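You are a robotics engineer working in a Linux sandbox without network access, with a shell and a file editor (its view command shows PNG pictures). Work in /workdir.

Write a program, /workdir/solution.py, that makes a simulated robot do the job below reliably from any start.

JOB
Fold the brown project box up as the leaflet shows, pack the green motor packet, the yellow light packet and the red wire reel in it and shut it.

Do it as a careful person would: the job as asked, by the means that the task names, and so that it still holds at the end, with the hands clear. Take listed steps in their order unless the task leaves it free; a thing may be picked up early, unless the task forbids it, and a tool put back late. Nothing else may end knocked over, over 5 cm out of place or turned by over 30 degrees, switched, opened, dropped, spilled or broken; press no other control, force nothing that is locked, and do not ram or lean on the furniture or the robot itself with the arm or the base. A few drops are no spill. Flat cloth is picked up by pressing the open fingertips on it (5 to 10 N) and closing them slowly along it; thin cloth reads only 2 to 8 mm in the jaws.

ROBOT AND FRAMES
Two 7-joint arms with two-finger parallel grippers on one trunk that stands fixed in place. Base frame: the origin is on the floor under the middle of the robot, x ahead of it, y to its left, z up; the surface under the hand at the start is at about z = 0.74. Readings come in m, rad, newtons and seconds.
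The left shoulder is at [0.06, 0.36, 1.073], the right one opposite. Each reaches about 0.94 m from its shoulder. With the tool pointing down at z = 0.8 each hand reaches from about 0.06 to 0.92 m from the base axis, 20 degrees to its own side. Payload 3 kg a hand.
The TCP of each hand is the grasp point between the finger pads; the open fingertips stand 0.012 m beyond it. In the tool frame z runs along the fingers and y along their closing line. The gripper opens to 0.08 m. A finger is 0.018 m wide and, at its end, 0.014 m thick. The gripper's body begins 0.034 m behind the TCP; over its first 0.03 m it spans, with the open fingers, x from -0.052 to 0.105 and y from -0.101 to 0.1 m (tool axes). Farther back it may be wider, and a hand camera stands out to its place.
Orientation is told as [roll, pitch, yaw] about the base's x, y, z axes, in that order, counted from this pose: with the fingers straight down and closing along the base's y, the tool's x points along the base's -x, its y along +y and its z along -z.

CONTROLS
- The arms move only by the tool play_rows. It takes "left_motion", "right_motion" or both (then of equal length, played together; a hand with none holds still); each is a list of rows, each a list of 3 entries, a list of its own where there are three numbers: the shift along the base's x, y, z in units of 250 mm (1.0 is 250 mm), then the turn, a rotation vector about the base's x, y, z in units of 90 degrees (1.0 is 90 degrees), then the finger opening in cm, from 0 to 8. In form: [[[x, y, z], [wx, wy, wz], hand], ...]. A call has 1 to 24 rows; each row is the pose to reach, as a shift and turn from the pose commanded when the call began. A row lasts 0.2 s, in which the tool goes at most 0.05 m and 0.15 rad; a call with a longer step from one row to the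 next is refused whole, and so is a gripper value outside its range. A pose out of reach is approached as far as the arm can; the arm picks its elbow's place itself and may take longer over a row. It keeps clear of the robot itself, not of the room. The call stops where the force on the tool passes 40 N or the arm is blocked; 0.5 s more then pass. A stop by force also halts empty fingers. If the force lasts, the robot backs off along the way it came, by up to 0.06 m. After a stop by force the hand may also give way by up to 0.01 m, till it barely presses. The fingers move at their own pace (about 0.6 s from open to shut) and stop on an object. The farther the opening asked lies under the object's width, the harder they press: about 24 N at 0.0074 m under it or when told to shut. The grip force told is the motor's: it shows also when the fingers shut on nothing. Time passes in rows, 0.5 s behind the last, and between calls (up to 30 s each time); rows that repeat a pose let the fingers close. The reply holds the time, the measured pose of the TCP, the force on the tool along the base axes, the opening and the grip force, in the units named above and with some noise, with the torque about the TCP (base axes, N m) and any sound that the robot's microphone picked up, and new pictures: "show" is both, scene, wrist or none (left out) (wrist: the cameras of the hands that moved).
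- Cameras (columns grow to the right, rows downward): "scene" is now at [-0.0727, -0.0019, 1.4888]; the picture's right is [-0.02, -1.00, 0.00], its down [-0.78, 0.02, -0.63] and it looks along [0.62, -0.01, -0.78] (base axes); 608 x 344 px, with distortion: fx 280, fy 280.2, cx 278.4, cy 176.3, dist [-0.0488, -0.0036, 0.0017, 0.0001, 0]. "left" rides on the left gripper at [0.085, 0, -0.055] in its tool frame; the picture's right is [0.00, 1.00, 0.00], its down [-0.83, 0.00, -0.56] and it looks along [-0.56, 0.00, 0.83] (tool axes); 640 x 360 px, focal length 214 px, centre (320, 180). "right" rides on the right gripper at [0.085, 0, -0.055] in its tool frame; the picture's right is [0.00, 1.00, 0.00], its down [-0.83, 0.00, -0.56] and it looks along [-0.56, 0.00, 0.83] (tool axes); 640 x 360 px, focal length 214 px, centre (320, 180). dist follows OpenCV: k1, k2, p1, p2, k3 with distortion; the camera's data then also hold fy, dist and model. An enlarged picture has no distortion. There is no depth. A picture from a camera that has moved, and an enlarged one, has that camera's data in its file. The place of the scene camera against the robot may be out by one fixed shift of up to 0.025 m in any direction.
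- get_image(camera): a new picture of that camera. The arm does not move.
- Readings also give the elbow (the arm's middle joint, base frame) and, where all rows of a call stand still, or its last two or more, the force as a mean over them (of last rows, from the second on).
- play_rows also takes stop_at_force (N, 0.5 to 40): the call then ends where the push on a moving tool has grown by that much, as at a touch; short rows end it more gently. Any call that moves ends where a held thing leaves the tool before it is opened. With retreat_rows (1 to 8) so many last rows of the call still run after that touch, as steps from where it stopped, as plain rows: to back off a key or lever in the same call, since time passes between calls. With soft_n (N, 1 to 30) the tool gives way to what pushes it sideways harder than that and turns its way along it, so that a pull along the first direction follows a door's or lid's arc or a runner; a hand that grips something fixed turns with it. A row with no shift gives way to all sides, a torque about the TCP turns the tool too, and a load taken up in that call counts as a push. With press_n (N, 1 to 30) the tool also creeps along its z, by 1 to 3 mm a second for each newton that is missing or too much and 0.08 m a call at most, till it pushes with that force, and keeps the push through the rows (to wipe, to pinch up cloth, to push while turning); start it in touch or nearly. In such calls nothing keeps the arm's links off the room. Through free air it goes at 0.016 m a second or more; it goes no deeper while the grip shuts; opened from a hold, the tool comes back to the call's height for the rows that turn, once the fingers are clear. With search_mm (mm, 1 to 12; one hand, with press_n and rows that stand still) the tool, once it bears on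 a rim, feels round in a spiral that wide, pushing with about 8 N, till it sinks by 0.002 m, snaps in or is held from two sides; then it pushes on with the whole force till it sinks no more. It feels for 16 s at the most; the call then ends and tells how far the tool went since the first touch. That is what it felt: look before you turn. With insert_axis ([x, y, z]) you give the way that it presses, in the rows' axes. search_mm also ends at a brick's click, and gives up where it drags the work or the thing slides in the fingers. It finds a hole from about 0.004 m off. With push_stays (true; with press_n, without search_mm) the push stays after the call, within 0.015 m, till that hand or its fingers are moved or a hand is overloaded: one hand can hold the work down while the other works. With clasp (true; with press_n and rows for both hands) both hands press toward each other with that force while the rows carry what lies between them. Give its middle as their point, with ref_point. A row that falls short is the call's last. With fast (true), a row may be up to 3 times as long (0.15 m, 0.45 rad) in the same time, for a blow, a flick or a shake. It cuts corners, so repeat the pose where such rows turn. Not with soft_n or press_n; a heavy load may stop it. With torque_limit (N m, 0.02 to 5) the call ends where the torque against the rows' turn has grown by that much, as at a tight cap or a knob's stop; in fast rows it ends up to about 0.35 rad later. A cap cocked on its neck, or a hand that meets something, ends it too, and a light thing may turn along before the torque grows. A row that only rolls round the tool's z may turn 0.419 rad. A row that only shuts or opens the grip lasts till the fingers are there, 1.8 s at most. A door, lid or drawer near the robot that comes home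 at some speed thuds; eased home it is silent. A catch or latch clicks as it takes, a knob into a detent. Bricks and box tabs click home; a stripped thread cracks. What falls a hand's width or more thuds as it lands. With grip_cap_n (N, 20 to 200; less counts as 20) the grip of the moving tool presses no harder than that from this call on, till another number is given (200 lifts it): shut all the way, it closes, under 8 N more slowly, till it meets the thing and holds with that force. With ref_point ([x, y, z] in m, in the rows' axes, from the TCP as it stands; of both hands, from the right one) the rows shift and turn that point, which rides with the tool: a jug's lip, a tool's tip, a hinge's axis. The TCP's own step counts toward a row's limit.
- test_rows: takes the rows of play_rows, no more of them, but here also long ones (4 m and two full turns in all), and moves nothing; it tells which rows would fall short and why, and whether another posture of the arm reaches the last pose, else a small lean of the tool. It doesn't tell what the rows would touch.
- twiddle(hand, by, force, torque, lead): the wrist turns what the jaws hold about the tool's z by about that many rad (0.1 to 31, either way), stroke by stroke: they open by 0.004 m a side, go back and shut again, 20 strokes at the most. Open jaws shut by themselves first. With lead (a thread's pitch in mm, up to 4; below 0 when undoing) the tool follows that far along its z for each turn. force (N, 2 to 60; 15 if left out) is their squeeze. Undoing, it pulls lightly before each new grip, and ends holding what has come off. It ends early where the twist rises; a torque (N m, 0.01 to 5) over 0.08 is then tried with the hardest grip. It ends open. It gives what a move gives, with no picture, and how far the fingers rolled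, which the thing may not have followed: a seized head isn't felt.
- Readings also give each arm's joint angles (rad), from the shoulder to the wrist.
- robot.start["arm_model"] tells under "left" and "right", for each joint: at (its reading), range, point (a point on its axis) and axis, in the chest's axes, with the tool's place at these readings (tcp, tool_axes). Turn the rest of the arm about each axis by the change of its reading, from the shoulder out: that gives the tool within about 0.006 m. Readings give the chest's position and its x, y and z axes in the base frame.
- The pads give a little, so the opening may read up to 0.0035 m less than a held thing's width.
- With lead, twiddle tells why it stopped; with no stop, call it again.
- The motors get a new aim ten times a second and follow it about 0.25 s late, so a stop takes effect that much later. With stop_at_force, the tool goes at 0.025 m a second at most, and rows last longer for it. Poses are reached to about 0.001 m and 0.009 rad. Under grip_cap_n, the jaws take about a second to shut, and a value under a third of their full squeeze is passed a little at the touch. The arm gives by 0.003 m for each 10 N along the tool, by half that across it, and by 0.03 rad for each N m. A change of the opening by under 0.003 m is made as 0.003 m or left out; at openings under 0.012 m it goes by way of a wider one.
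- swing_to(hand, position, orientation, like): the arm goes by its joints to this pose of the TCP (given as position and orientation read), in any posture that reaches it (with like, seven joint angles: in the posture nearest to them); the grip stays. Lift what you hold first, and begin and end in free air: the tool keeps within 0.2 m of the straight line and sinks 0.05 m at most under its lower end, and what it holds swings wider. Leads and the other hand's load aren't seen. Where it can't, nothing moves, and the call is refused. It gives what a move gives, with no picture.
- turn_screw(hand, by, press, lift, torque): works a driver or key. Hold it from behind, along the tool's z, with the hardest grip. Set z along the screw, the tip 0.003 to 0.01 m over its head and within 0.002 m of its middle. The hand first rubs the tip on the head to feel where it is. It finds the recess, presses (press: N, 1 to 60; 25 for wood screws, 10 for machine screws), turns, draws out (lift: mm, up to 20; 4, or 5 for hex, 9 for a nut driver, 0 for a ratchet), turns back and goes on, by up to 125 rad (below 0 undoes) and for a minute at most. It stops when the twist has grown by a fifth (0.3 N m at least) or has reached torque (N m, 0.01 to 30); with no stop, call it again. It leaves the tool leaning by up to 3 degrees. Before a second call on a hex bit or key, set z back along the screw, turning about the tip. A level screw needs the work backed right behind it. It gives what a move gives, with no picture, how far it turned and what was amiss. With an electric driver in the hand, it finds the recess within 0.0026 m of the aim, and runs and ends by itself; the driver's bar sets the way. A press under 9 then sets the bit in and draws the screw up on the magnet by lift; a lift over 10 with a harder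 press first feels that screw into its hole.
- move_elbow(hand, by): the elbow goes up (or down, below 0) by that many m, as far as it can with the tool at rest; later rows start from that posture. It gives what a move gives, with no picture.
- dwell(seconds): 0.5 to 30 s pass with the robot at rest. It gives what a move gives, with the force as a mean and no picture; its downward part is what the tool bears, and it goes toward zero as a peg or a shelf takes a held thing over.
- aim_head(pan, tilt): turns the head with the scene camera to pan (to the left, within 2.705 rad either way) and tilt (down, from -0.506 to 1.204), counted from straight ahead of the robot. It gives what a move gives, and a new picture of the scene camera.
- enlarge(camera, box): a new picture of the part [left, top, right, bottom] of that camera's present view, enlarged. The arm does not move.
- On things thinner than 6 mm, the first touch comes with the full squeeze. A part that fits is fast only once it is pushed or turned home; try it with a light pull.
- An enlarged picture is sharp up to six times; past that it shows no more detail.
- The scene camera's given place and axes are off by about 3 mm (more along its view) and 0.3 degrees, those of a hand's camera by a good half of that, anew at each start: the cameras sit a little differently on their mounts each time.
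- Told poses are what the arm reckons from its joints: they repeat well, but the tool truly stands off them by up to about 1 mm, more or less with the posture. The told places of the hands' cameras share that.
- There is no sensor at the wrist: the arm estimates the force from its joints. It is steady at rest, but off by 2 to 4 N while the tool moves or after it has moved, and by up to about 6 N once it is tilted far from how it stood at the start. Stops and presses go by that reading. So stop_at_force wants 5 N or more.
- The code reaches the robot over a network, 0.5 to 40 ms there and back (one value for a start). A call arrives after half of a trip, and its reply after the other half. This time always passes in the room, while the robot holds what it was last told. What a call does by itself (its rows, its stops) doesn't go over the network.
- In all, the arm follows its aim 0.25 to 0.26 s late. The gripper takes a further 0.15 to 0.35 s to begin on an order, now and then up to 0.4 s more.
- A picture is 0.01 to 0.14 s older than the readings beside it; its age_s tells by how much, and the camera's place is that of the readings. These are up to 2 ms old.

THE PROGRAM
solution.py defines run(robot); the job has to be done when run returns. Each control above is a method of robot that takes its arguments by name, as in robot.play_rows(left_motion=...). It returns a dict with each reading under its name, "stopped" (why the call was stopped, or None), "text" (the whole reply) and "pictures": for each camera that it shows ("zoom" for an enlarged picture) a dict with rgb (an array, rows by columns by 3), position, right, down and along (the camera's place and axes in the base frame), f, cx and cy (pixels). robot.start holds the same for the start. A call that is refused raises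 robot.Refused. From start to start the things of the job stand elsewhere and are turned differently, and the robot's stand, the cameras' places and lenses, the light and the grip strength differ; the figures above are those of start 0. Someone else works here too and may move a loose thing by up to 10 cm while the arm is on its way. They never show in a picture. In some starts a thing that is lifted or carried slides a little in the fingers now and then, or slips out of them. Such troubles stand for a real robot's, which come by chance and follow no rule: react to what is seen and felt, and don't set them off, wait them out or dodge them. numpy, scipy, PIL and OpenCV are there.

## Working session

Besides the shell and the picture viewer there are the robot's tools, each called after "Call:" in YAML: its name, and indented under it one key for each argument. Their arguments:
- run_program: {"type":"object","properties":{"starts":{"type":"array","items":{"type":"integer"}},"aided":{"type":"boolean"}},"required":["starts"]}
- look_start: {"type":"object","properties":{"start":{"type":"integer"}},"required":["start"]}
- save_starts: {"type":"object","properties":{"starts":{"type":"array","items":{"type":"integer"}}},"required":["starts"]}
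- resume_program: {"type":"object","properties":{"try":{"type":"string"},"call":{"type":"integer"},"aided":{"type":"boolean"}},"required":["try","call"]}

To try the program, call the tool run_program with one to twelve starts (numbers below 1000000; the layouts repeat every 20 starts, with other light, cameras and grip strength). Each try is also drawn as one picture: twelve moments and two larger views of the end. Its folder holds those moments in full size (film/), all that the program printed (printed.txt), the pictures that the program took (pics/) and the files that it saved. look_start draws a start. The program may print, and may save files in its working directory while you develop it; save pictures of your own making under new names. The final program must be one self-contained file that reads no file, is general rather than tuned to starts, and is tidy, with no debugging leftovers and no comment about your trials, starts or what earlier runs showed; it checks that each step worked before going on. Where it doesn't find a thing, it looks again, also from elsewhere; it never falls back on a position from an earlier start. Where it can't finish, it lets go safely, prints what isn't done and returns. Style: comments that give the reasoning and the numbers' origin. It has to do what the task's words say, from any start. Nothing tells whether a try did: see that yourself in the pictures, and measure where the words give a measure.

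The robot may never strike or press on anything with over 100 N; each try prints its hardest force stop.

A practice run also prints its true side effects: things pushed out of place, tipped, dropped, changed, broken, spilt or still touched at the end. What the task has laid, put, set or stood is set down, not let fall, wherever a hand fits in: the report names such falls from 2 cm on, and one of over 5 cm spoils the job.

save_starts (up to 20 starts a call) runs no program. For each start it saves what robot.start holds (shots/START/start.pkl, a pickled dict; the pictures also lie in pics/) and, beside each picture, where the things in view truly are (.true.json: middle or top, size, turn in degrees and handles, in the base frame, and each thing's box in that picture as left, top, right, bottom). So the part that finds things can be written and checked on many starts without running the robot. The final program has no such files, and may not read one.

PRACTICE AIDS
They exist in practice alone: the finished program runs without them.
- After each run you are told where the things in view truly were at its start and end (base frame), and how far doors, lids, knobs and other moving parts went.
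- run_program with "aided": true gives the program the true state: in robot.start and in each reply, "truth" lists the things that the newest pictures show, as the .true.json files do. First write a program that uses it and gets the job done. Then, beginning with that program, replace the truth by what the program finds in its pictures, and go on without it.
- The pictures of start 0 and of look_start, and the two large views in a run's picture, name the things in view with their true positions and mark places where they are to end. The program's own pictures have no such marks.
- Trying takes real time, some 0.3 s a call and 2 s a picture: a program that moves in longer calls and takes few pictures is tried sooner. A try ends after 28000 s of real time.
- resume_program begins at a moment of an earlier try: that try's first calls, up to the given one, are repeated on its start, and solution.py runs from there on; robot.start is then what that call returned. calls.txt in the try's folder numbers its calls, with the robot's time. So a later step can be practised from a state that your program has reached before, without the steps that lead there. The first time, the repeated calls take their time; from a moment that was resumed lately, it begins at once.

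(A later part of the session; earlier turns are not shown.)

```bash
cd /workdir && ls && wc -l src/* && cat src/a_base.py src/e_arms.py
```

```text
dev
pics
runs
shots
solution.py
src
start0
   90 src/a_base.py
   50 src/b_view.py
  141 src/c_model.py
  200 src/d_find.py
  126 src/e_arms.py
  167 src/f_bench.py
  318 src/g_fold.py
  193 src/h_job.py
 1285 total
"""Folds the project box, packs the two packets and the reel in it and shuts it.

Lengths are in mm and angles in degrees. The box frame has its origin on the table under the
middle of the box's floor, X along the front wall, Y toward the lid and Z up. The blank is first
turned so that its lid lies to the robot's left: then one hand can hold it down while the other
folds. Card springs back to about 0.6 of the angle that it was held at, so every flap that has
to stand by itself is bent well past its place and held there for a while.
"""
import re
from collections import namedtuple
from functools import partial

import cv2
import numpy as np
from scipy import ndimage
from scipy.spatial.transform import Rotation

TABLE = 740.0       # the table's height as given; the fingers feel for it where a mm matters


class Upset(Exception):
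    """A move was stopped, or something is not where it was taken to be: look again and retry."""


class GiveUp(Exception):
    """The job cannot be carried on."""


# ---------------------------------------------------------------- geometry

def sind(a):
    return np.sin(np.radians(a))


def cosd(a):
    return np.cos(np.radians(a))


def unit(a):
    return np.array([cosd(a), sind(a)])


def wrap(a, middle=0.0):
    return (a - middle + 180) % 360 - 180 + middle


def matrix(rotvec):
    return Rotation.from_rotvec(rotvec).as_matrix()


def rotvec(R):
    return Rotation.from_matrix(R).as_rotvec()


def about(axis, a):
    return matrix(np.radians(a) * np.eye(3)['xyz'.index(axis)])


DOWN = np.diag([-1.0, 1.0, -1.0])   # the tool's axes at orientation zero
Pose = namedtuple('Pose', 'p R o')  # point between the fingertips, tool axes, opening


def moved(q, x=0.0, y=0.0, z=0.0):
    return q._replace(p=q.p + [x, y, z])


class Frame:
    """An upright frame on the table."""

    def __init__(self, x, y, yaw):
        self.c = np.array([x, y, TABLE])
        self.yaw = wrap(yaw)
        self.R = about('z', yaw)

    def point(self, x, y, z=0.0):
        return self.c + self.R @ [x, y, z]

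    def place(self, points):
        return self.c + points @ self.R.T

    def local(self, points):
        return (points - self.c) @ self.R

    def pose(self, x, y, z, heading, o=0.0, lx=0.0, ly=0.0, ref=(0.0, 0.0)):
        """A hand pointing down, turned to `heading`, its wrist leaning by lx toward X and by ly
        toward Y. The fingertip point that lies `ref` (along X, Y) off their middle is at x, y, z."""
        lean = self.R @ about('x', -ly) @ about('y', lx)
        return Pose(self.point(x, y, z) - lean @ [*ref, 0.0], lean @ about('z', heading) @ DOWN, o)


# ---------------------------------------------------------------- the arms

TIP = 12.0          # the fingertips stand this far beyond the TCP
HALF = 8.7          # half a finger's width
BACK = 13.7         # from a finger's pad to its back
SIDE = {'left': 1, 'right': -1}
ACROSS = {'left': -90, 'right': 90}     # closing along X, the camera away from the other hand
# From the arm model: a hand's joints at its own side of the table, with the elbow swung 30 degrees out.
ELBOW_OUT = np.radians([-89, 30, 87, 149, -50, 41, -51])


def heading(hand, R):
    """A tool's turn about the vertical, within that wrist's range, and its lean."""
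    axis = np.cross([0, 0, -1], R[:, 2])
    lean = matrix(axis * np.arctan2(np.linalg.norm(axis), -R[2, 2]) / max(np.linalg.norm(axis), 1e-9))
    x = -(lean.T @ R)[:, 0]
    return wrap(np.degrees(np.arctan2(x[1], x[0])), -80 * SIDE[hand]), lean


def tcp(q):
    return q.p - TIP * q.R[:, 2]


class Arms:
    """Plays lists of poses. `aim` is what each hand was last told: where it presses on
    something, it lags behind that by 1 mm for each 2 to 3 N."""

    def __init__(self, robot):
        self.robot, self.readings = robot, dict(robot.start)
        self.aim = {hand: self.pose(hand) for hand in SIDE}
        self.clicks = 0

    def call(self, control, **arguments):
        try:
            reply = getattr(self.robot, control)(**arguments)
        except self.robot.Refused as refusal:
            raise Upset(f'{control} was refused: {refusal}')
        self.readings.update(reply)
        self.clicks += sum(line.count('click') for line in reply['text'].split('\n') if line.startswith('heard'))
        return reply

    def wait(self, seconds):
        self.call('dwell', seconds=seconds)

    def pose(self, hand):
        R = Rotation.from_euler('xyz', self.readings[hand + '_orientation']).as_matrix() @ DOWN
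        return Pose(1000 * np.array(self.readings[hand + '_position']) + TIP * R[:, 2], R,
                    1000 * self.readings[hand + '_opening'])

    def lag(self, hand):
        return self.pose(hand).p - self.aim[hand].p

    def sync(self, hand):
        self.aim[hand] = self.pose(hand)._replace(o=self.aim[hand].o)

    def rows(self, ways):
        """The hands' ways, cut into equally many rows of at most 40 mm and 0.13 rad."""
        rows = {hand: [self.aim[hand]] for hand in ways}
        for k in range(max(map(len, ways.values()))):
            legs = {hand: (rows[hand][-1], way[min(k, len(way) - 1)]) for hand, way in ways.items()}
            count = 1 + int(max(max(np.linalg.norm(b.p - a.p) / 40.01, np.linalg.norm(rotvec(b.R @ a.R.T)) / 0.13)
                                for a, b in legs.values()))
            for hand, (a, b) in legs.items():
                rows[hand] += [Pose(a.p + t * (b.p - a.p), matrix(t * rotvec(b.R @ a.R.T)) @ a.R, b.o)
                               for t in np.arange(1, count + 1) / count]
        return {hand: poses[1:] for hand, poses in rows.items()}

    def play(self, ways, pinching=False, **options):
        """Takes each hand through its poses; tells whether a touch that was asked for ended that.

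        Card that slides between `pinching` fingers is reported as lost, which is no harm."""
        rows = self.rows(ways)
        while all(rows.values()):
            motions = {hand + '_motion': [[list((tcp(q) - tcp(self.aim[hand])) / 250),
                                           list(rotvec(q.R @ self.aim[hand].R.T) / (np.pi / 2)),
                                           float(np.clip(q.o / 10, 0, 8))] for q in poses[:24]]
                       for hand, poses in rows.items()}
            stop = self.call('play_rows', **motions, **options)['stopped']
            row = re.search(r'row (\d+)', stop or '')
            done = max(int(row[1]), 1) if row else 24
            for hand, poses in rows.items():
                self.aim[hand], rows[hand] = poses[:done][-1], poses[done:]
                if stop:
                    self.sync(hand)
                elif np.linalg.norm(self.lag(hand)) > 14:
                    raise Upset(f'the {hand} hand fell short of its aim')
            if stop and 'left the tool' in stop:
                if not pinching:
                    raise Upset('the hand lost what it held')
                rows = self.rows({hand: poses or [self.aim[hand]] for hand, poses in rows.items()})
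            elif stop and 'stop_at_force' in options:
                return True
            elif stop:
                raise Upset(stop)
        return False

    def move(self, hand, poses, **options):
        return self.play({hand: poses}, **options)

    def spread(self, hand):
        """Swings the elbow out, where the hand is. Else the wrists would meet over the box."""
        if abs(self.readings[hand + '_joint angles'] - ELBOW_OUT)[:3].max() > 0.35:
            q = self.aim[hand]
            self.call('swing_to', hand=hand, position=list(tcp(q) / 1000), like=list(ELBOW_OUT),
                      orientation=list(Rotation.from_matrix(q.R @ DOWN).as_euler('xyz')))

    def way(self, hand, goal, high):
        """Up to `high` over the table, across, and down to the goal; the wrist turns within its range."""
        start = self.aim[hand]
        (turn, lean), (end_turn, end_lean) = heading(hand, start.R), heading(hand, goal.R)
        a, b = (np.maximum(q.p, [-np.inf, -np.inf, TABLE + high]) for q in (start, goal))
        return [start._replace(p=a)] + [
            Pose(a + t * (b - a), matrix(t * rotvec(end_lean @ lean.T)) @ lean
                 @ about('z', turn + t * (end_turn - turn)) @ DOWN, goal.o) for t in (1 / 3, 2 / 3, 1)] + [goal]

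    def travel(self, high, **goals):
        self.play({hand: self.way(hand, goal, high) for hand, goal in goals.items()})
        # In free air a hand can only lag where a stop has changed its aim.
        for hand in goals:
            if np.linalg.norm(self.lag(hand)) > 3:
                self.move(hand, [self.aim[hand]] * 2)
            if np.linalg.norm(self.lag(hand)) > 3:
                self.sync(hand)
                self.move(hand, [goals[hand]])
```

```bash
cd /workdir && cat src/f_bench.py
```

```text
# ---------------------------------------------------------------- keeping track

class Bench:
    """What is known of the box and the things, and the looks and holds that keep it true."""

    def __init__(self, robot):
        self.arms = Arms(robot)
        self.fix = {camera: np.zeros(6) for camera in ('scene', *SIDE)}
        self.scene = self.table_hue = None
        self.box = Frame(550, 0, 0)     # only says where to look first: in front of the robot
        self.angles, self.locked = {}, set()
        self.found = {}
        self.held = None                # (hand, spot on the box, the hand's pose, the box's frame)

    def picture(self, camera):
        return View(self.arms.call('get_image', camera=camera)['pictures'][camera], self.fix[camera])

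    def close_up(self, points, margin):
        """An enlarged scene picture that holds these points and `margin` mm around them."""
        uv, size = self.scene.project(points, self.fix['scene']), np.array(self.scene.light.shape[::-1])
        half = size * min(0.5, ((np.ptp(uv, axis=0) / 2 + margin * self.scene.scale(points.mean(0))) / size).max())
        middle = np.clip((uv.min(0) + uv.max(0)) / 2, half, size - half)
        box = [int(v) for v in np.r_[middle - half, middle + half]]
        return View(self.arms.call('enlarge', camera='scene', box=box)['pictures']['zoom'], self.fix['scene'])

    def stand_back(self):
        """Both hands go where they hide least of the table, higher than the open lid."""
        self.arms.travel(200, **{hand: Frame(450, 400 * side, 0).pose(0, 0, 230, ACROSS[hand], 80)
                                 for hand, side in SIDE.items()})
        for hand in SIDE:
            self.arms.spread(hand)

    def step_aside(self, *hands, high=70):
        """These hands go to their own sides of the box, out of the camera's and each other's way."""
        x, y, _ = self.box.point(0, MIDDLE)
        self.arms.travel(high, **{hand: Frame(max(x - 20, 430), y, 0).pose(0, 290 * SIDE[hand], 100, ACROSS[hand], 80)
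                                  for hand in hands})
        for hand in hands:
            self.arms.spread(hand)

    def find_box(self):
        """Seeks the box all over the table."""
        self.stand_back()
        self.scene = self.picture('scene')
        top = TopView(self.scene)
        box, share = top.box(self.angles, self.box.point(0, MIDDLE))
        if share < 0.55:
            raise Upset('the box is not to be seen')
        self.table_hue = top.table_hue
        self.box = self.box_view(box, 70).place(box, self.angles, self.loose(), (25, 15, 8, 4))[0]
        return top

    def calibrate(self):
        """Fits the three cameras' mounts, and the flat blank's place, to five pictures of the blank.

        The scene camera may be out by 25 mm, the hands' by 2 mm; as each hand looks from two
        directions, its own error doesn't pass for a shift of the blank."""
        def scene_picture():
            return 'scene', self.close_up(np.vstack(box_solids(self.box, {})), 40)
        middle = Frame(*self.box.point(0, MIDDLE)[:2], 0)
        views = [scene_picture()]
        for x, y, turn in ((0, 110, 90), (-90, 130, 0)):
            self.arms.travel(220, **{hand: middle.pose(x, side * y, 220, -side * turn, 80) for hand, side in SIDE.items()})
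            self.arms.wait(0.5)
            views += [(hand, self.picture(hand)) for hand in SIDE]
        # A second scene picture shows whether the blank lay still meanwhile.
        self.stand_back()
        views.append(scene_picture())
        first = {camera: 3 + 6 * k for k, camera in enumerate(self.fix)}
        x, shares = align([(view, view.brown, lambda x, k=first[camera]: x[k:k + 6]) for camera, view in views],
                          lambda x: box_solids(Frame(*x[:3]), {}), [*self.box.c[:2], self.box.yaw] + [0] * 18,
                          [30, 30, 5] + [14] * 3 + [0.004] * 3 + ([1.5] * 3 + [0.002] * 3) * 2, (35, 25, 15, 8, 4, 3, 3))
        if shares.min() < 0.45:
            raise Upset('the pictures of the blank disagree')
        self.box = Frame(*x[:3])
        self.fix = {camera: x[k:k + 6] for camera, k in first.items()}

    def loose(self):
        return [name for name in self.angles if name not in self.locked]

    def box_view(self, frame, margin=25):
        return BoxView(self.close_up(np.vstack(box_solids(frame, self.angles)), margin), self.table_hue)

    def look(self, *creases):
        """Takes the box's place, and the angles of these creases, from a close-up."""
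        self.follow()
        seen, box, angles = self.box_view(self.box, 45 if creases else 25), self.box, dict(self.angles)
        for reaches in ((10, 6) if self.held else (20, 10, 6), (4, 3)):
            for name in creases:
                angles[name] = seen.crease(box, angles, name)
            box, share = seen.place(box, angles, self.loose(), reaches)
        # A box that is held can't have gone far. Another one has if 20 cm2 are amiss.
        if not self.held and (share < 0.25 or seen.misfit(box, angles, slack=4) > 2000):
            raise Upset('the box is not where it was')
        self.angles = angles
        if share >= 0.25:
            self.box = box
            if self.held:
                self.held = (*self.held[:2], self.arms.pose(self.held[0]), box)

    def follow(self):
        """The hand that holds the box gives way by some mm to the other's push, and the box with it."""
        if self.held:
            hand, _, then, box = self.held
            now = self.arms.pose(hand)
            turn = np.degrees(rotvec(now.R @ then.R.T)[2])
            self.box = Frame(*(now.p + about('z', turn) @ (box.c - then.p))[:2], box.yaw + turn)

    def hold(self, hand, x, y, lean, o=80, top=3):
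        """Pins the box with both fingertips on a level face at height `top`.

        The wrist leans away from the other hand's work. An aim 8.5 mm too deep presses with some 22 N."""
        spot = (x, y, lean)
        if self.held and self.held[:2] == (hand, spot):
            return

        def pose(z):
            return self.box.pose(x, y, top + z, ACROSS[hand], o, ly=lean, ref=(0, HALF * np.sign(lean)))
        self.release()
        self.arms.travel(62, **{hand: pose(14)})
        self.look()
        self.arms.move(hand, [pose(z) for z in (10, 4, 2, 0, -2, -4, -6, -7.5, -8.5, -8.5)])
        if self.arms.lag(hand)[2] < 4:
            raise Upset('the fingers found nothing to hold down')
        self.held = (hand, spot, self.arms.pose(hand), self.box)
        self.look()

    def release(self, back=0):
        """The holding hand eases off, rises and goes `back` to its own side."""
        if self.held:
            self.follow()
            hand, self.held = self.held[0], None
            q = self.arms.aim[hand]
            self.arms.move(hand, [moved(q, z=z) for z in (2, 5, 8, 12)] + [moved(q, y=SIDE[hand] * back, z=20 + back / 8)])

    def let_go(self):
        """Frees both hands after an upset, the holding one last."""
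        holder, self.held = self.held and self.held[0], None
        for hand in sorted(SIDE, key=lambda hand: hand == holder):
            for _ in range(3):
                self.arms.sync(hand)
                q = self.arms.aim[hand]._replace(o=min(80, self.arms.pose(hand).o + 12))
                try:
                    self.arms.move(hand, [q] * 2 + [moved(q, z=z) for z in (3, 10, max(10, TABLE + 110 - q.p[2]))])
                    break
                except Upset:
                    continue

    def attempt(self, what, step, *creases, tries=4):
        """Repeats step(number of the try) till it reports that it has worked."""
        upset = False
        for number in range(tries):
            try:
                if upset:
                    self.let_go()
                    self.find_box()
                    self.look(*creases)
                upset = False
                if step(number):
                    return
                print(f'Not yet able to {what}.')
            except Upset as trouble:
                print(f'While trying to {what}: {trouble}.')
                upset = True
        raise GiveUp(what)
```

```bash
cd /workdir && cat src/g_fold.py
```

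```text
# ---------------------------------------------------------------- folding

END = {-1: 'near ', 1: 'far '}
CREEP = 11          # s; a crease that is kept bent goes on setting, with a time constant of 4 s


def outer_face(angle, radius):
    """(distance beyond the crease, height) of a point on the outside of a panel at this angle."""
    return radius * unit(angle) + 1.5 * unit(angle - 90) + [0, 1.5]


class Folder(Bench):
    """The leaflet's steps. Each looks at what it has done and tells whether that will do; where
    a crease only falls a little short, each further try is content with a little less."""

    def press_edge(self, hand, pose, length, number):
        """Slides the finger along the table onto a panel's edge till it lags by 4.4 mm: with these
        10 N the edge rises with it by friction. Returns how much farther out the edge was felt.

        pose(u, z) puts the lower edge of the finger's back u beyond the crease and z over the table."""
        # The finger has to pass over the table and still meet the 3 mm edge, and its height is only
        # known to 1 mm: so each try takes another.
        low = (0.8, 0.3, 1.3, 0.6)[number % 4]
        outward, felt = pose(1, 0).p - pose(0, 0).p, 0.0
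        self.arms.move(hand, [pose(length + u, low + z) for u, z in (
            (8, 6), (8, 3), (8, 1.5), (7, 0.7), (5, 0.3), (2, 0), (0, 0), (-2, 0), (-4, 0), (-6, 0))])
        for _ in range(3):
            excess = self.arms.lag(hand) @ outward - 4.4
            if abs(excess) < 0.9:
                break
            # A quarter of any push goes into the hand that holds the box.
            before, felt = felt, max(-5, felt + np.clip(excess / 0.75, -5, 5))
            self.arms.move(hand, [pose(length - 6 + u, low) for u in ((before + felt) / 2, felt)])
        return felt

    def fold_side(self, end, number):
        name = END[end] + 'side'
        self.hold('left', 0, 112, 22)

        def pose(u, z):
            return self.box.pose(end * (89 + u), 28, z, 90, ly=-15, ref=(-end * BACK, -HALF))
        self.arms.travel(62, right=pose(50, 14))
        if self.angles.get(name, 0) < 12:
            # A first lift by the edge leaves a gap under it. The finger keeps its pressure as the arm
            # is stiffer upward than sideways: it cuts the arc by up to 9.5 mm.
            felt = self.press_edge('right', pose, 42, number)
            self.arms.move('right', [pose(42 * cosd(a) - cut + felt, 0.4 + 40 * sind(a)) for a, cut in (
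                (3, 6), (7, 6.5), (12, 7.5), (18, 8.5), (25, 9.5), (32, 9.5), (40, 8.5), (46, 7.5))]
                + [pose(44 + felt, 25), pose(48 + max(felt, 0), 12)])
            self.follow()
        # The finger goes into that gap and pushes the side over by its face, 10 mm below the edge.
        # The ears' roots meet the floor at 145 degrees. An aim of 165 presses on with 15 N, which
        # gains the 148 that leave the side upright, and bends the ears back a little.
        self.arms.move('right', [pose(*row) for row in ((47, 4.5), (44, 2.5), (39, 2.5), (36, 3.5))]
                       + [pose(42 * cosd(a) - 4, 42 * sind(a) - 8.6) for a in (25, 37, 50, 62)] + [pose(7, 31.4)]
                       + [pose(*outer_face(a, 32)) for a in (95, 110, 125, 138, 148, 154, 160, 164)])
        self.arms.wait(CREEP)
        self.arms.move('right', [pose(*outer_face(a, 32)) for a in (120, 95)] + [pose(25, 34), pose(35, 60)])
        self.step_aside('right')
        self.angles.update({END[end] + 'front ear': -12, END[end] + 'back ear': -12})
        self.look(name)
        return self.angles[name] > 84 - 2 * number

    def fold_ear(self, end, wall, number):
        """wall: -1 for the front, 1 for the back."""
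        name, hand = END[end] + ('front ear' if wall < 0 else 'back ear'), 'right' if wall < 0 else 'left'
        if wall < 0:
            self.hold('left', 0, 112, 22)
        else:
            self.hold('right', 0, -54, -33, top=46)

        def push(a, o=20, off=0):
            """The outer finger on the outside of the ear, 40 mm from its crease. Pushed low, the
            ear doesn't take its side along."""
            clear = 1.5 + off + BACK / 2 * abs(cosd(a)) + HALF * abs(sind(a))
            x, y = [91, 53] + 40 * unit(a + 90) + clear * unit(a)
            return self.box.pose(end * (x - BACK / 2 - o / 2), wall * y, 7, ACROSS[hand], o)

        def inner(x, y, z, o):
            """The inner finger's pad at x."""
            return self.box.pose(end * (x + o / 2), wall * y, z, ACROSS[hand], o)
        self.arms.travel(62, **{hand: push(0, 50, 30)})
        self.arms.move(hand, [push(0, 50, 12), push(0, 50), push(15, 44), push(30, 36), push(45, 28)]
                       + [push(a) for a in (60, 78, 96, 114, 128, 100)])
        # Then the fingers slide on astride the side and pinch the ear toward it, to 155 degrees.
        self.arms.move(hand, [inner(*row) for row in (
            (30, 75, 12, 20), (35, 102, 20, 40), (58, 104, 24, 56), (58, 85, 24, 56), (58, 65, 24, 56),
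            (56, 45, 24, 56), (60, 26, 24, 50), (66, 25, 24, 36), (70, 25, 24, 20), (70, 25, 24, 20))])
        self.arms.wait(6)
        # They leave along the ear's own arc, so as not to drag the side out of true.
        self.arms.move(hand, [inner(*row) for row in ((60, 28, 24, 30), (50, 45, 24, 41), (48, 70, 24, 46), (48, 70, 60, 46))])
        self.step_aside(hand)
        self.angles[name] = 90
        self.look(name)
        return self.angles[name] > 78 - 4 * number

    def raise_front_wall(self, number):
        """The front wall, its top and the inner wall rise as one flap, 88 mm long."""
        self.hold('left', 0, 30, 17)

        def pose(u, z, roll=0):
            """The hand rolls back as the flap rises, or its body would meet it."""
            return self.box.pose(0, -56.6 - u, z, 0, ly=-roll, ref=(0, BACK))
        self.arms.travel(62, right=pose(96.4, 14))
        if self.angles.get('front wall', 0) < 8:
            felt = self.press_edge('right', pose, 88.4, number)
            self.arms.move('right', [pose((83.4 + felt + min(a, 15) / 8) * cosd(a), 0.4 + 84.4 * sind(a), max(0, a - 15) / 2)
                                     for a in (2, 4, 7, 11, 15, 20, 26, 32, 39)])
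            self.arms.wait(4)
            self.arms.move('right', [pose(84, 45, 10), pose(96, 35, 6), pose(96, 8)])
            self.follow()
        # The ears don't stop this wall, and past upright it would wedge the sides apart.
        self.arms.move('right', [pose(94, 4), pose(92.5, 2.4), pose(85.5, 1.9), pose(82.5, 2.4)] + [
            pose(*radius * unit(a), min(a / 1.5, 12 + a / 4)) for a, radius in (
                (5, 81), (12, 80), (20, 79), (30, 77), (42, 74), (54, 71), (66, 68), (78, 66), (90, 64))])
        self.arms.wait(6)
        self.arms.move('right', [pose(45, 60, 28), pose(80, 55, 20)])
        self.step_aside('right')
        self.angles.update({'wall top': 10, 'inner wall': 0})
        self.look('front wall')
        return self.angles['front wall'] > 35

    def roll_front_wall(self, number):
        """Rolls the inner wall over the ears and presses its two tabs into the floor's slots."""
        self.hold('left', 0, 82, 28)

        def leading(y, z, back=BACK):
            return self.box.pose(0, y, z, 0, 40, ly=-22, ref=(0, 20 + back))

        def curled(wall, curl):
            """On the inner wall, 29 mm out, where the wall top takes 0.56 of the curl."""
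            u, z = 43 * unit(wall) + 6.9 * unit(wall + 0.56 * curl) + outer_face(wall + curl, 29)
            return leading(-56.6 - u, z)

        def astride(o, z, roll=0):
            """The outer pad on the front wall."""
            return self.box.pose(0, -58.6, z - o * sind(roll), 0, o, ly=-roll, ref=(0, -o / 2))

        def above(z, o=0):
            return self.box.pose(0, -53, z, 0, o)
        self.arms.travel(70, right=moved(curled(30, 10), y=-15))
        self.arms.move('right', [curled(*row) for row in (
            (30, 10), (45, 12), (60, 14), (72, 16), (82, 20), (88, 30), (90, 45), (90, 58))])
        # The leading finger's tip takes the inner wall down into the box...
        self.arms.move('right', [leading(y, z, 0) for y, z in ((-27, 59), (-24, 54), (-23, 49), (-23, 44), (-24, 39), (-26, 34))])
        self.angles.update({'front wall': 90, 'wall top': 70, 'inner wall': 60})
        # ...where the other hand has to make room for this one to come upright.
        self.release(back=100)
        # The tabs are longer than the wall is high: the pinch drags the inner wall up as it closes.
        self.arms.move('right', [astride(*row) for row in (
            (40, 29, 16), (40, 23, 9), (37, 17, 3), (36, 10), (32, 7), (26, 7), (26, 7), (21, 9), (21, 9), (16, 11),
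            (16, 11), (12, 13), (12, 13), (8, 14), (8, 14), (0, 14), (0, 14), (0, 14))], pinching=True)
        self.arms.move('right', [astride(0, z) for z in (12, 10, 8, 6, 4.5, 3, 1.5, 0, -1, -2, -3, -4, -4, -4, 0, 3)], pinching=True)
        # The shut fingers then press on the wall top, 8 mm too deep, for 24 N.
        self.arms.move('right', [above(6, 30)] * 3 + [above(25, 30), above(60, 30)] + [above(60)] * 3, pinching=True)
        self.arms.move('right', [above(z) for z in (54, 51, 49, 47, 45, 43, 41, 39, 38, 38, 38)])
        self.arms.move('right', [above(z) for z in (42, 48, 62)])
        if self.arms.clicks < 2:
            self.step_aside('right')
            self.look('front wall')
            return False
        self.angles.update({'front wall': 90, 'wall top': 88, 'inner wall': 91})
        self.angles.update({end + name: 90 for end in END.values() for name in ('side', 'front ear')})
        self.locked = {name for name in self.angles if 'back' not in name}
        return True

    def raise_back_wall(self, number):
        """The back wall, the lid and its flap rise as one, 180 mm long."""
        self.hold('right', 0, -54, -33, top=46)

        def pose(u, z, roll=0):
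            return self.box.pose(0, 56.6 + u, z, 0, ly=roll, ref=(0, -BACK))
        self.arms.travel(62, left=pose(188.7, 14))
        if self.angles.get('back wall', 0) < 5:
            felt = self.press_edge('left', pose, 180.7, number)
            self.arms.move('left', [pose((175.2 + felt) * cosd(a), 0.4 + 176 * sind(a), max(0, a - 12) / 2)
                                    for a in (1, 2, 4, 7, 11, 15, 20, 26, 32)])
            self.arms.wait(4)
            self.arms.move('left', [pose(165, 80, 10), pose(180, 60, 6), pose(190, 30), pose(190, 10)])
            self.follow()
        # Pushed at its end, the lid would bend instead of the wall: the finger slides down its back
        # as soon as the hand's body clears the flap.
        self.arms.move('left', [pose(*radius * unit(a), min(1.2 * a - 3, 33)) for radius, a in (
            (184, 2.5), (176, 3), (174, 8), (172, 16), (170, 28), (168, 42), (165, 56), (160, 70), (152, 82))]
            + [pose(*on_lid(*row) - [56.6, 0], 33) for row in ((92, 92), (82, 102), (68, 112), (52, 122))])
        self.arms.wait(5)
        self.arms.move('left', [pose(*row, 33) for row in ((-14, 105), (0, 130), (30, 150), (70, 145), (110, 130), (140, 130))])
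        self.step_aside('left')
        self.angles.update({'back wall': 47, 'lid': 17})
        self.look('back wall', 'lid')
        return self.angles['back wall'] + self.angles['lid'] > 52 - 3 * number

    def riding(self, name, angles, point, turn, o, tilt=0):
        """The pose of a hand that lies along the flat lid with its fingertips' middle at `point`, closes
        across it and points at its crease, and is then folded up with that panel."""
        R, t = folded({**self.angles, **angles})[name]
        return Pose(self.box.place(R @ point + t),
                    self.box.R @ R @ about('x', -90) @ about('y', tilt) @ about('z', turn) @ DOWN, o)

    def fold_wing(self, end, number):
        """The wings don't guide themselves into the box, so they have to stay past upright."""
        name, turn = END[end] + 'wing', 90 * end - 90
        self.hold('right', 0, -54, -33, top=46)

        def gripping(a, o, back=0):
            return self.riding(name, {name: a}, [end * (106 + back * sind(22)), 162 + back * cosd(22), 1.5], turn, o, 22 * end)

        def astride(u, o, behind=0, up=0):
            """The fingertips' inner corner u beyond the crease, the rear pad `behind` the lid. The
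            hand leans out so that its body clears the flap."""
            return self.riding('lid', {}, [end * (84.7 + u + HALF * cosd(40)), 170 + up, o / 2 - behind], turn, o, 40 * end)
        if self.angles.get(name, 0) < 40:
            # The lid gives way to a push, but not to a twist.
            now = self.angles.get(name, 0)
            self.arms.travel(190, left=gripping(now, 50, 45))
            self.arms.move('left', [gripping(now, 50, 20), gripping(now, 50), gripping(now, 0)])
            self.arms.move('left', [gripping(a, 0) for a in np.linspace(now, 102, 15)], pinching=True)
            self.arms.wait(4)
            self.arms.move('left', [gripping(a, 0) for a in (88, 74, 60)], pinching=True)
            self.arms.move('left', [gripping(60, 26)] * 3 + [gripping(60, 26, back) for back in (15, 45)], pinching=True)
            self.arms.move('left', [gripping(30, 44, 50), astride(50, 44, 20, 15)])
        else:
            self.arms.travel(190, left=astride(50, 44, 20, 15))
        # One finger now pushes the wing along the lid, then the two pinch it to 160 degrees.
        self.arms.move('left', [astride(*row) for row in (
            (36, 44, 20), (26, 44, 20), (18, 44, 19), (10, 44, 17), (2, 44, 15), (-6, 44, 13), (-12, 40, 9),
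            (-18, 34, 5), (-22, 28, 2), (-25, 23), (-27, 19), (-28, 15 - number), (-28, 15 - number))], pinching=True)
        self.arms.wait(CREEP)
        self.arms.move('left', [astride(*row) for row in (
            (-26, 24), (-20, 34, 4), (-10, 44, 10), (5, 44, 12), (25, 44, 12), (45, 44, 12, 20))], pinching=True)
        self.step_aside('left', high=190)
        self.angles[name] = 94
        self.look('back wall', 'lid', name)
        return self.angles[name] > 88 - number

    def fold_flap(self, number):
        """The flap springs halfway back: against the front wall, that spring will keep the lid shut."""
        self.hold('right', 0, -54, -33, top=46)
        wall, flap = self.angles['back wall'], self.angles.get('flap', 0)
        # The lid is drawn back to 40 degrees meanwhile, so that the hand needn't lean so far.
        back = max(wall + self.angles['lid'] - 40, 0)

        def gripping(share, o, out=0):
            return self.riding('flap', {'back wall': wall - share * back, 'flap': flap + share * (94 - flap)},
                               [0, 213 + out, 1.5], 0, o)
        self.arms.travel(190, left=gripping(0, 50, 45))
        self.arms.move('left', [gripping(0, 50, 20), gripping(0, 50), gripping(0, 0)])
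        self.arms.move('left', [gripping(share, 0) for share in np.linspace(0, 1, 15)], pinching=True)
        self.arms.wait(CREEP)
        wall, back, flap = wall - 3, back - 3, 94
        self.arms.move('left', [self.riding('flap', {'back wall': wall - share * back, 'flap': 55 + 39 * share}, [0, 213, 1.5], 0, 0)
                                for share in np.linspace(1, 0, 7)], pinching=True)
        self.arms.move('left', [self.riding('flap', {'back wall': wall, 'flap': 55}, [0, 213 + out, 1.5], 0, 30)
                                for out in (0, 0, 0, 15, 45)], pinching=True)
        self.step_aside('left', high=190)
        self.angles['flap'] = 55
        self.look('back wall', 'lid', 'flap')
        return self.angles['flap'] > 40

    def shut(self, number):
        """The left hand brings the lid down while the right one tucks the flap in."""
        def span(radius, a, roll=37):
            """The leading finger on the lid. The other one, 62 mm behind, is beside the back wall."""
            back = BACK * np.clip((180 - a - roll) / 4, 0, 1)
            return self.box.pose(-22, *on_lid(radius, a), 0, 62, ly=roll, ref=(0, -31 - back))

        def clamp(a, roll=37):
            """As span, with the trailing finger on the back wall, which the lid's spring would push out."""
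            return span((0.5 - 62 * cosd(roll) - 1.5 * sind(a)) / cosd(a), a, roll)

        def coming(y, z):
            return self.box.pose(-22, y, z, 0, 62, ly=35, ref=(0, -31 - BACK))

        def tuck(y, z):
            return self.box.pose(36, y, z, 90, 80, ly=-25, ref=(0, HALF))

        def seam(z):
            return self.box.pose(0, -47, z, 90, 80)
        self.step_aside('left')
        self.hold('right', 0, -54, -45, top=46)
        self.arms.travel(100, left=coming(215, 100))
        self.arms.move('left', [coming(170, 100), coming(130, 108), coming(100, 122), coming(75, 128)]
                       + [span(*row) for row in ((82, 100), (76, 110), (70, 118), (68, 122), (66, 126), (64.5, 130),
                                                 (63, 134), (62.5, 138), (62, 141))] + [clamp(144), clamp(147)])
        self.arms.wait(5)
        self.angles.update({'back wall': 91, 'lid': 55})
        self.release(back=45)
        # The fingertips bend the flap in till its edge is past the front wall, and go down with it.
        self.arms.move('right', [tuck(-80, 100), tuck(-59, 101)])
        path = np.array([(148, -57, 90), (148, -53, 86), (149, -48, 80), (150, -43, 76), (152, -39.5, 72),
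                         (157, -39, 63), (162, -39.5, 56), (166, -41, 55), (169, -44, 55)])
        path = [a + t * (b - a) for a, b in zip(path, path[1:]) for t in (0, 1 / 3, 2 / 3)] + [path[-1]]
        self.arms.play({'left': [clamp(a + 1) for a, _, _ in path], 'right': [tuck(y, z) for _, y, z in path]})
        self.arms.move('right', [tuck(-52, 56), tuck(-64, 58), tuck(-144, 75)])
        self.arms.move('left', [clamp(172, 35), clamp(174, 32), clamp(175, 30)])
        self.arms.wait(6)
        q = self.arms.aim['left']
        self.arms.move('left', [moved(q, y=y, z=z) for y, z in ((2, 1), (5, 4), (8, 12), (20, 45))])
        self.step_aside('left')
        self.angles.update({'back wall': 88, 'lid': 86, 'flap': 90})
        self.look('lid')
        if self.angles['lid'] < 76:
            return False
        # Nothing stops the lid at the rim, so the fingers press on its edge and the wall top at once.
        self.arms.travel(75, right=seam(70))
        self.arms.move('right', [seam(z) for z in (62, 56, 52, 49, 47, 45, 43, 42)])
        self.arms.wait(CREEP)
        self.arms.move('right', [seam(z) for z in (44, 47, 52, 70)])
        self.step_aside('right')
        self.look('lid')
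        return self.angles['lid'] > 84


def on_lid(radius, a):
    """(Y, Z) on the outside of the lid when the back wall is upright; a is 180 when it is shut."""
    return [56, 43] + outer_face(a, radius)
```

```bash
cd /workdir && cat src/h_job.py
```

```text
# ---------------------------------------------------------------- the job

SWEEP = 262         # the turning blank reaches 207 from its middle, a packet 35 from its own; 20 to spare
GRIP = 7            # the fingertips' height over the underside of a thing that they hold


class Job(Folder):
    def __init__(self, robot):
        super().__init__(robot)
        self.top = self.edge = self.room = self.work = None

    def spot(self, item):
        """Finds the thing with the scene camera: where it last was, or else anywhere on the table."""
        def seek(near, within):
            self.found[item] = find_item(self.close_up(near[None], within), item, near, 1.6 * within)
            return self.found[item]
        if self.found.get(item) and seek(self.found[item].frame.c, 140):
            return self.found[item]
        self.stand_back()
        for x, y in sorted(((x, y) for x in (0, 250, -200) for y in (0, 300, -300)),
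                           key=lambda at: abs(at[0]) * 3 + abs(at[1] - 200 * SIDE[item.hand])):
            if seek(self.box.point(0, MIDDLE) + [x, y, 0], 190):
                return self.found[item]
        raise Upset(f'the {item.name} is not to be seen')

    def survey(self, number):
        self.find_box()
        self.calibrate()
        self.top = TopView(self.picture('scene'))
        self.edge, self.room = self.top.room(self.box, [self.spot(item).frame.c for item in ITEMS])
        # The hands need room up to these lines round the blank, and the near side's finger some table.
        lines = np.vstack([np.linspace(a, b, 12) for a, b in (
            ((240, -110), (240, 220)), ((-60, 350), (110, 350)), ((-60, -270), (110, -270)))])
        places = self.top.xy[(self.top.xy[..., 0] > self.edge + 150) & (abs(self.top.xy[..., 1] + 50) < 100)]
        room = self.room[tuple(np.moveaxis(self.top.cell(places[:, None] + lines), -1, 0))]
        # Both arms work at ease round x = 480 and y = -30.
        cost = 30 * np.maximum(25 - room, 0).mean(1) + np.linalg.norm((places - [480, -30]) * [0.2, 0.1], axis=1)
        self.work = Frame(*places[cost.argmin()], 0)
        return True

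    def out_of_the_way(self, xy, spare=0):
        """Whether these places are clear of the turning blank and of the finger that raises the lid."""
        x, y = np.moveaxis(xy - self.work.c[:2], -1, 0)
        return ((abs(x) > 85 + spare) | (y < 0) | (y > 335 + spare)) & np.all(
            [np.linalg.norm(xy - frame.point(0, MIDDLE)[:2], axis=-1) > SWEEP + spare for frame in (self.box, self.work)], 0)

    def parking_place(self, item):
        xy = self.top.xy
        cost = np.linalg.norm(xy - self.found[item].frame.c[:2], axis=2) + 1000 * ~self.out_of_the_way(xy, 10)
        # The hand needs more room behind a thing than beside it: the leaflet stands high.
        cost += 20 * np.maximum(50 - np.minimum(self.room, np.roll(self.room, -20, 0)), 0)
        cost += 20 * np.maximum(self.edge + 45 - xy[..., 0], 0)
        # Pointing down, a hand reaches from 370 to 750 mm from its shoulder with ease.
        cost += 20 * np.maximum(abs(np.linalg.norm(xy - [60, 360 * SIDE[item.hand]], axis=2) - 560) - 190, 0)
        for other in set(ITEMS) - {item}:
            cost += 20 * np.maximum(90 - np.linalg.norm(xy - self.found[other].frame.c[:2], axis=2), 0)
        return xy[np.unravel_index(cost.argmin(), cost.shape)]

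    def lower(self, hand, q, height):
        """Goes down onto q from that height, feeling its way. Returns by how much it was stopped short."""
        touched = self.arms.move(hand, [moved(q, z=z) for z in np.linspace(height, 0, 2 + int(height / 5))[1:]], stop_at_force=8)
        return self.arms.pose(hand).p[2] - q.p[2] if touched else 0

    def pick(self, item, high):
        """Takes the thing across its width and lifts it; the hand comes `high` over the table.
        Returns the hand and the thing's width."""
        found, hand = self.spot(item), item.hand
        if SIDE[hand] * found.frame.c[1] < -150:
            hand, = set(SIDE) - {hand}
        self.step_aside(*set(SIDE) - {hand})

        def over(z):
            # Of the two ways round, the one is taken that has the camera nearer the robot.
            turn = wrap(2 * found.frame.yaw, ACROSS[hand]) / 2 if found.size[0] > found.size[1] else ACROSS[hand]
            return Frame(*found.frame.c[:2], turn).pose(0, 0, z, 0, found.size[1] + 26)
        for _ in range(4):
            self.arms.travel(high, **{hand: over(60)})
            seen, before, high = find_item(self.picture(hand), item, found.frame.c, 150), found, 60
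            if not seen:
                self.step_aside(hand)
            found = self.found[item] = seen or self.spot(item)
            if np.linalg.norm(found.frame.c - before.frame.c) < 12:
                break
        self.arms.move(hand, [over(50), over(found.size[2] + 8)])
        if self.lower(hand, over(GRIP), found.size[2] + 8 - GRIP) > 4:
            raise Upset(f'the fingers came down on the {item.name}')
        self.arms.move(hand, [self.arms.aim[hand]._replace(o=0)])
        self.arms.move(hand, [moved(self.arms.aim[hand], z=z) for z in (0, 4, 12, 28)])
        if not -6 < self.arms.pose(hand).o - found.size[1] < 4:
            self.put(hand, over(GRIP)._replace(o=0), 28, 80)
            raise Upset(f'the fingers missed the {item.name}')
        return hand, found.size[1]

    def put(self, hand, q, height, opening):
        """Sets what the hand holds down at q, lets go and rises."""
        self.lower(hand, moved(q, z=-0.5), height)
        q = self.arms.aim[hand]._replace(o=opening)
        self.arms.move(hand, [q])
        self.arms.move(hand, [q] + [moved(q, z=z) for z in (5, 20, 55)])

    def make_room(self, number):
        for item in ITEMS:
            if not self.out_of_the_way(self.spot(item).frame.c[:2]):
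                hand, width = self.pick(item, 70)
                q = Frame(*self.parking_place(item), 0).pose(0, 0, GRIP, ACROSS[hand] / 2)
                self.arms.travel(35, **{hand: moved(q, z=14)})
                self.put(hand, q, 14, width + 20)
                self.found[item] = self.found[item]._replace(frame=Frame(*q.p[:2], 0))
        self.stand_back()
        return all(self.out_of_the_way(self.spot(item).frame.c[:2]) for item in ITEMS)

    def turn_blank(self, number):
        """Turns and slides the blank to its work place, squeezed between the backs of two fingers."""
        def hands(share, x, z):
            # The middle gets to its place early, so that the corners sweep where there is room.
            yaw = self.box.yaw - share * self.box.yaw
            middle = self.work.point(0, MIDDLE) + (1 - share) ** 2 * (self.box.point(0, MIDDLE) - self.work.point(0, MIDDLE))
            frame = Frame(*(middle - MIDDLE * about('z', yaw)[:, 1])[:2], yaw)
            return {hand: frame.pose(side * way * (x + BACK), 25 + 10 * side, z, ACROSS[hand], ly=12 * side, ref=(0, HALF * side))
                    for hand, side in SIDE.items()}

        def play(rows):
            self.arms.play({hand: [hands(*row)[hand] for row in rows] for hand in SIDE})
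        self.look()
        way = 1 if self.box.yaw > 0 else -1
        self.arms.travel(90, **hands(0, 143, 20))
        self.look()
        # The sides' edges lie at 131.5. Pressed in by 3.5 mm each and raised a little, they don't slip.
        play([(0, 143, 8), (0, 143, 3), (0, 139, 1)] + [(0, x, 0.3) for x in (135, 132, 130, 128)])
        count = 2 + int(max(abs(self.box.yaw) / 7, np.linalg.norm(self.box.point(0, MIDDLE) - self.work.point(0, MIDDLE)) / 12))
        play([(0, 128, 2)] + [(share, 128, 4) for share in np.linspace(0, 1, count + 1)]
             + [(1, 128, 4), (1, 128, 2), (1, 128, 1), (1, 132, 1), (1, 138, 2), (1, 138, 70)])
        self.box = self.work
        self.step_aside(*SIDE)
        self.look()
        return abs(self.box.yaw) < 7 and np.linalg.norm(self.box.c - self.work.c) < 12 + 4 * number

    def packed(self, item):
        """Whether the thing was last seen on the box's floor."""
        x, y, _ = self.box.local(self.found[item].frame.c)
        return abs(x) < 65 and -35 < y < 42

    def pack(self, item, number):
        self.release()
        self.look()
        hand, width = self.pick(item, 70)
        # The open lid stands 150 mm high.
        high = 185 if hand == 'left' else 70
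        self.arms.travel(high, **{hand: self.box.pose(*item.slot, high, ACROSS[hand])})
        self.look()
        q = self.box.pose(*item.slot, 3 + GRIP, ACROSS[hand])
        self.arms.move(hand, [moved(q, z=48)])
        self.put(hand, q, 48, width + 6)
        self.found[item] = find_item(self.picture(hand), item, q.p, 150, 3) or self.found[item]
        self.step_aside(hand, high=high)
        return self.packed(item)

    def steps(self):
        """(what, step, the creases that it moves), in the leaflet's order."""
        yield 'find the blank and the things', self.survey
        yield 'clear the table round the blank', self.make_room
        yield 'turn the blank', self.turn_blank
        for end in (1, -1):
            yield f'fold the {END[end]}side', partial(self.fold_side, end), END[end] + 'side'
        for end in END:
            yield f'fold the {END[end]}front ear', partial(self.fold_ear, end, -1), END[end] + 'front ear'
        yield 'raise the front wall', self.raise_front_wall, 'front wall'
        yield 'lock the front wall', self.roll_front_wall, 'front wall', 'wall top', 'inner wall'
        for end in END:
            yield f'fold the {END[end]}back ear', partial(self.fold_ear, end, 1), END[end] + 'back ear'
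        yield 'raise the back wall', self.raise_back_wall, 'back wall', 'lid'
        for end in END:
            yield f'fold the {END[end]}wing', partial(self.fold_wing, end), 'back wall', 'lid', END[end] + 'wing'
        yield 'fold the flap', self.fold_flap, 'back wall', 'lid', 'flap'
        for item in ITEMS:
            yield f'pack the {item.name}', partial(self.pack, item)
        yield 'shut the box', self.shut, 'back wall', 'lid'


def run(robot):
    job = Job(robot)
    steps = list(job.steps())
    try:
        while steps:
            job.attempt(*steps[0])
            steps.pop(0)
    except GiveUp:
        print('Not done: ' + '; '.join(step[0] for step in steps) + '.')
        job.let_go()
    try:
        job.stand_back()
    except Upset as trouble:
        print(f'The hands could not stand back: {trouble}.')
```

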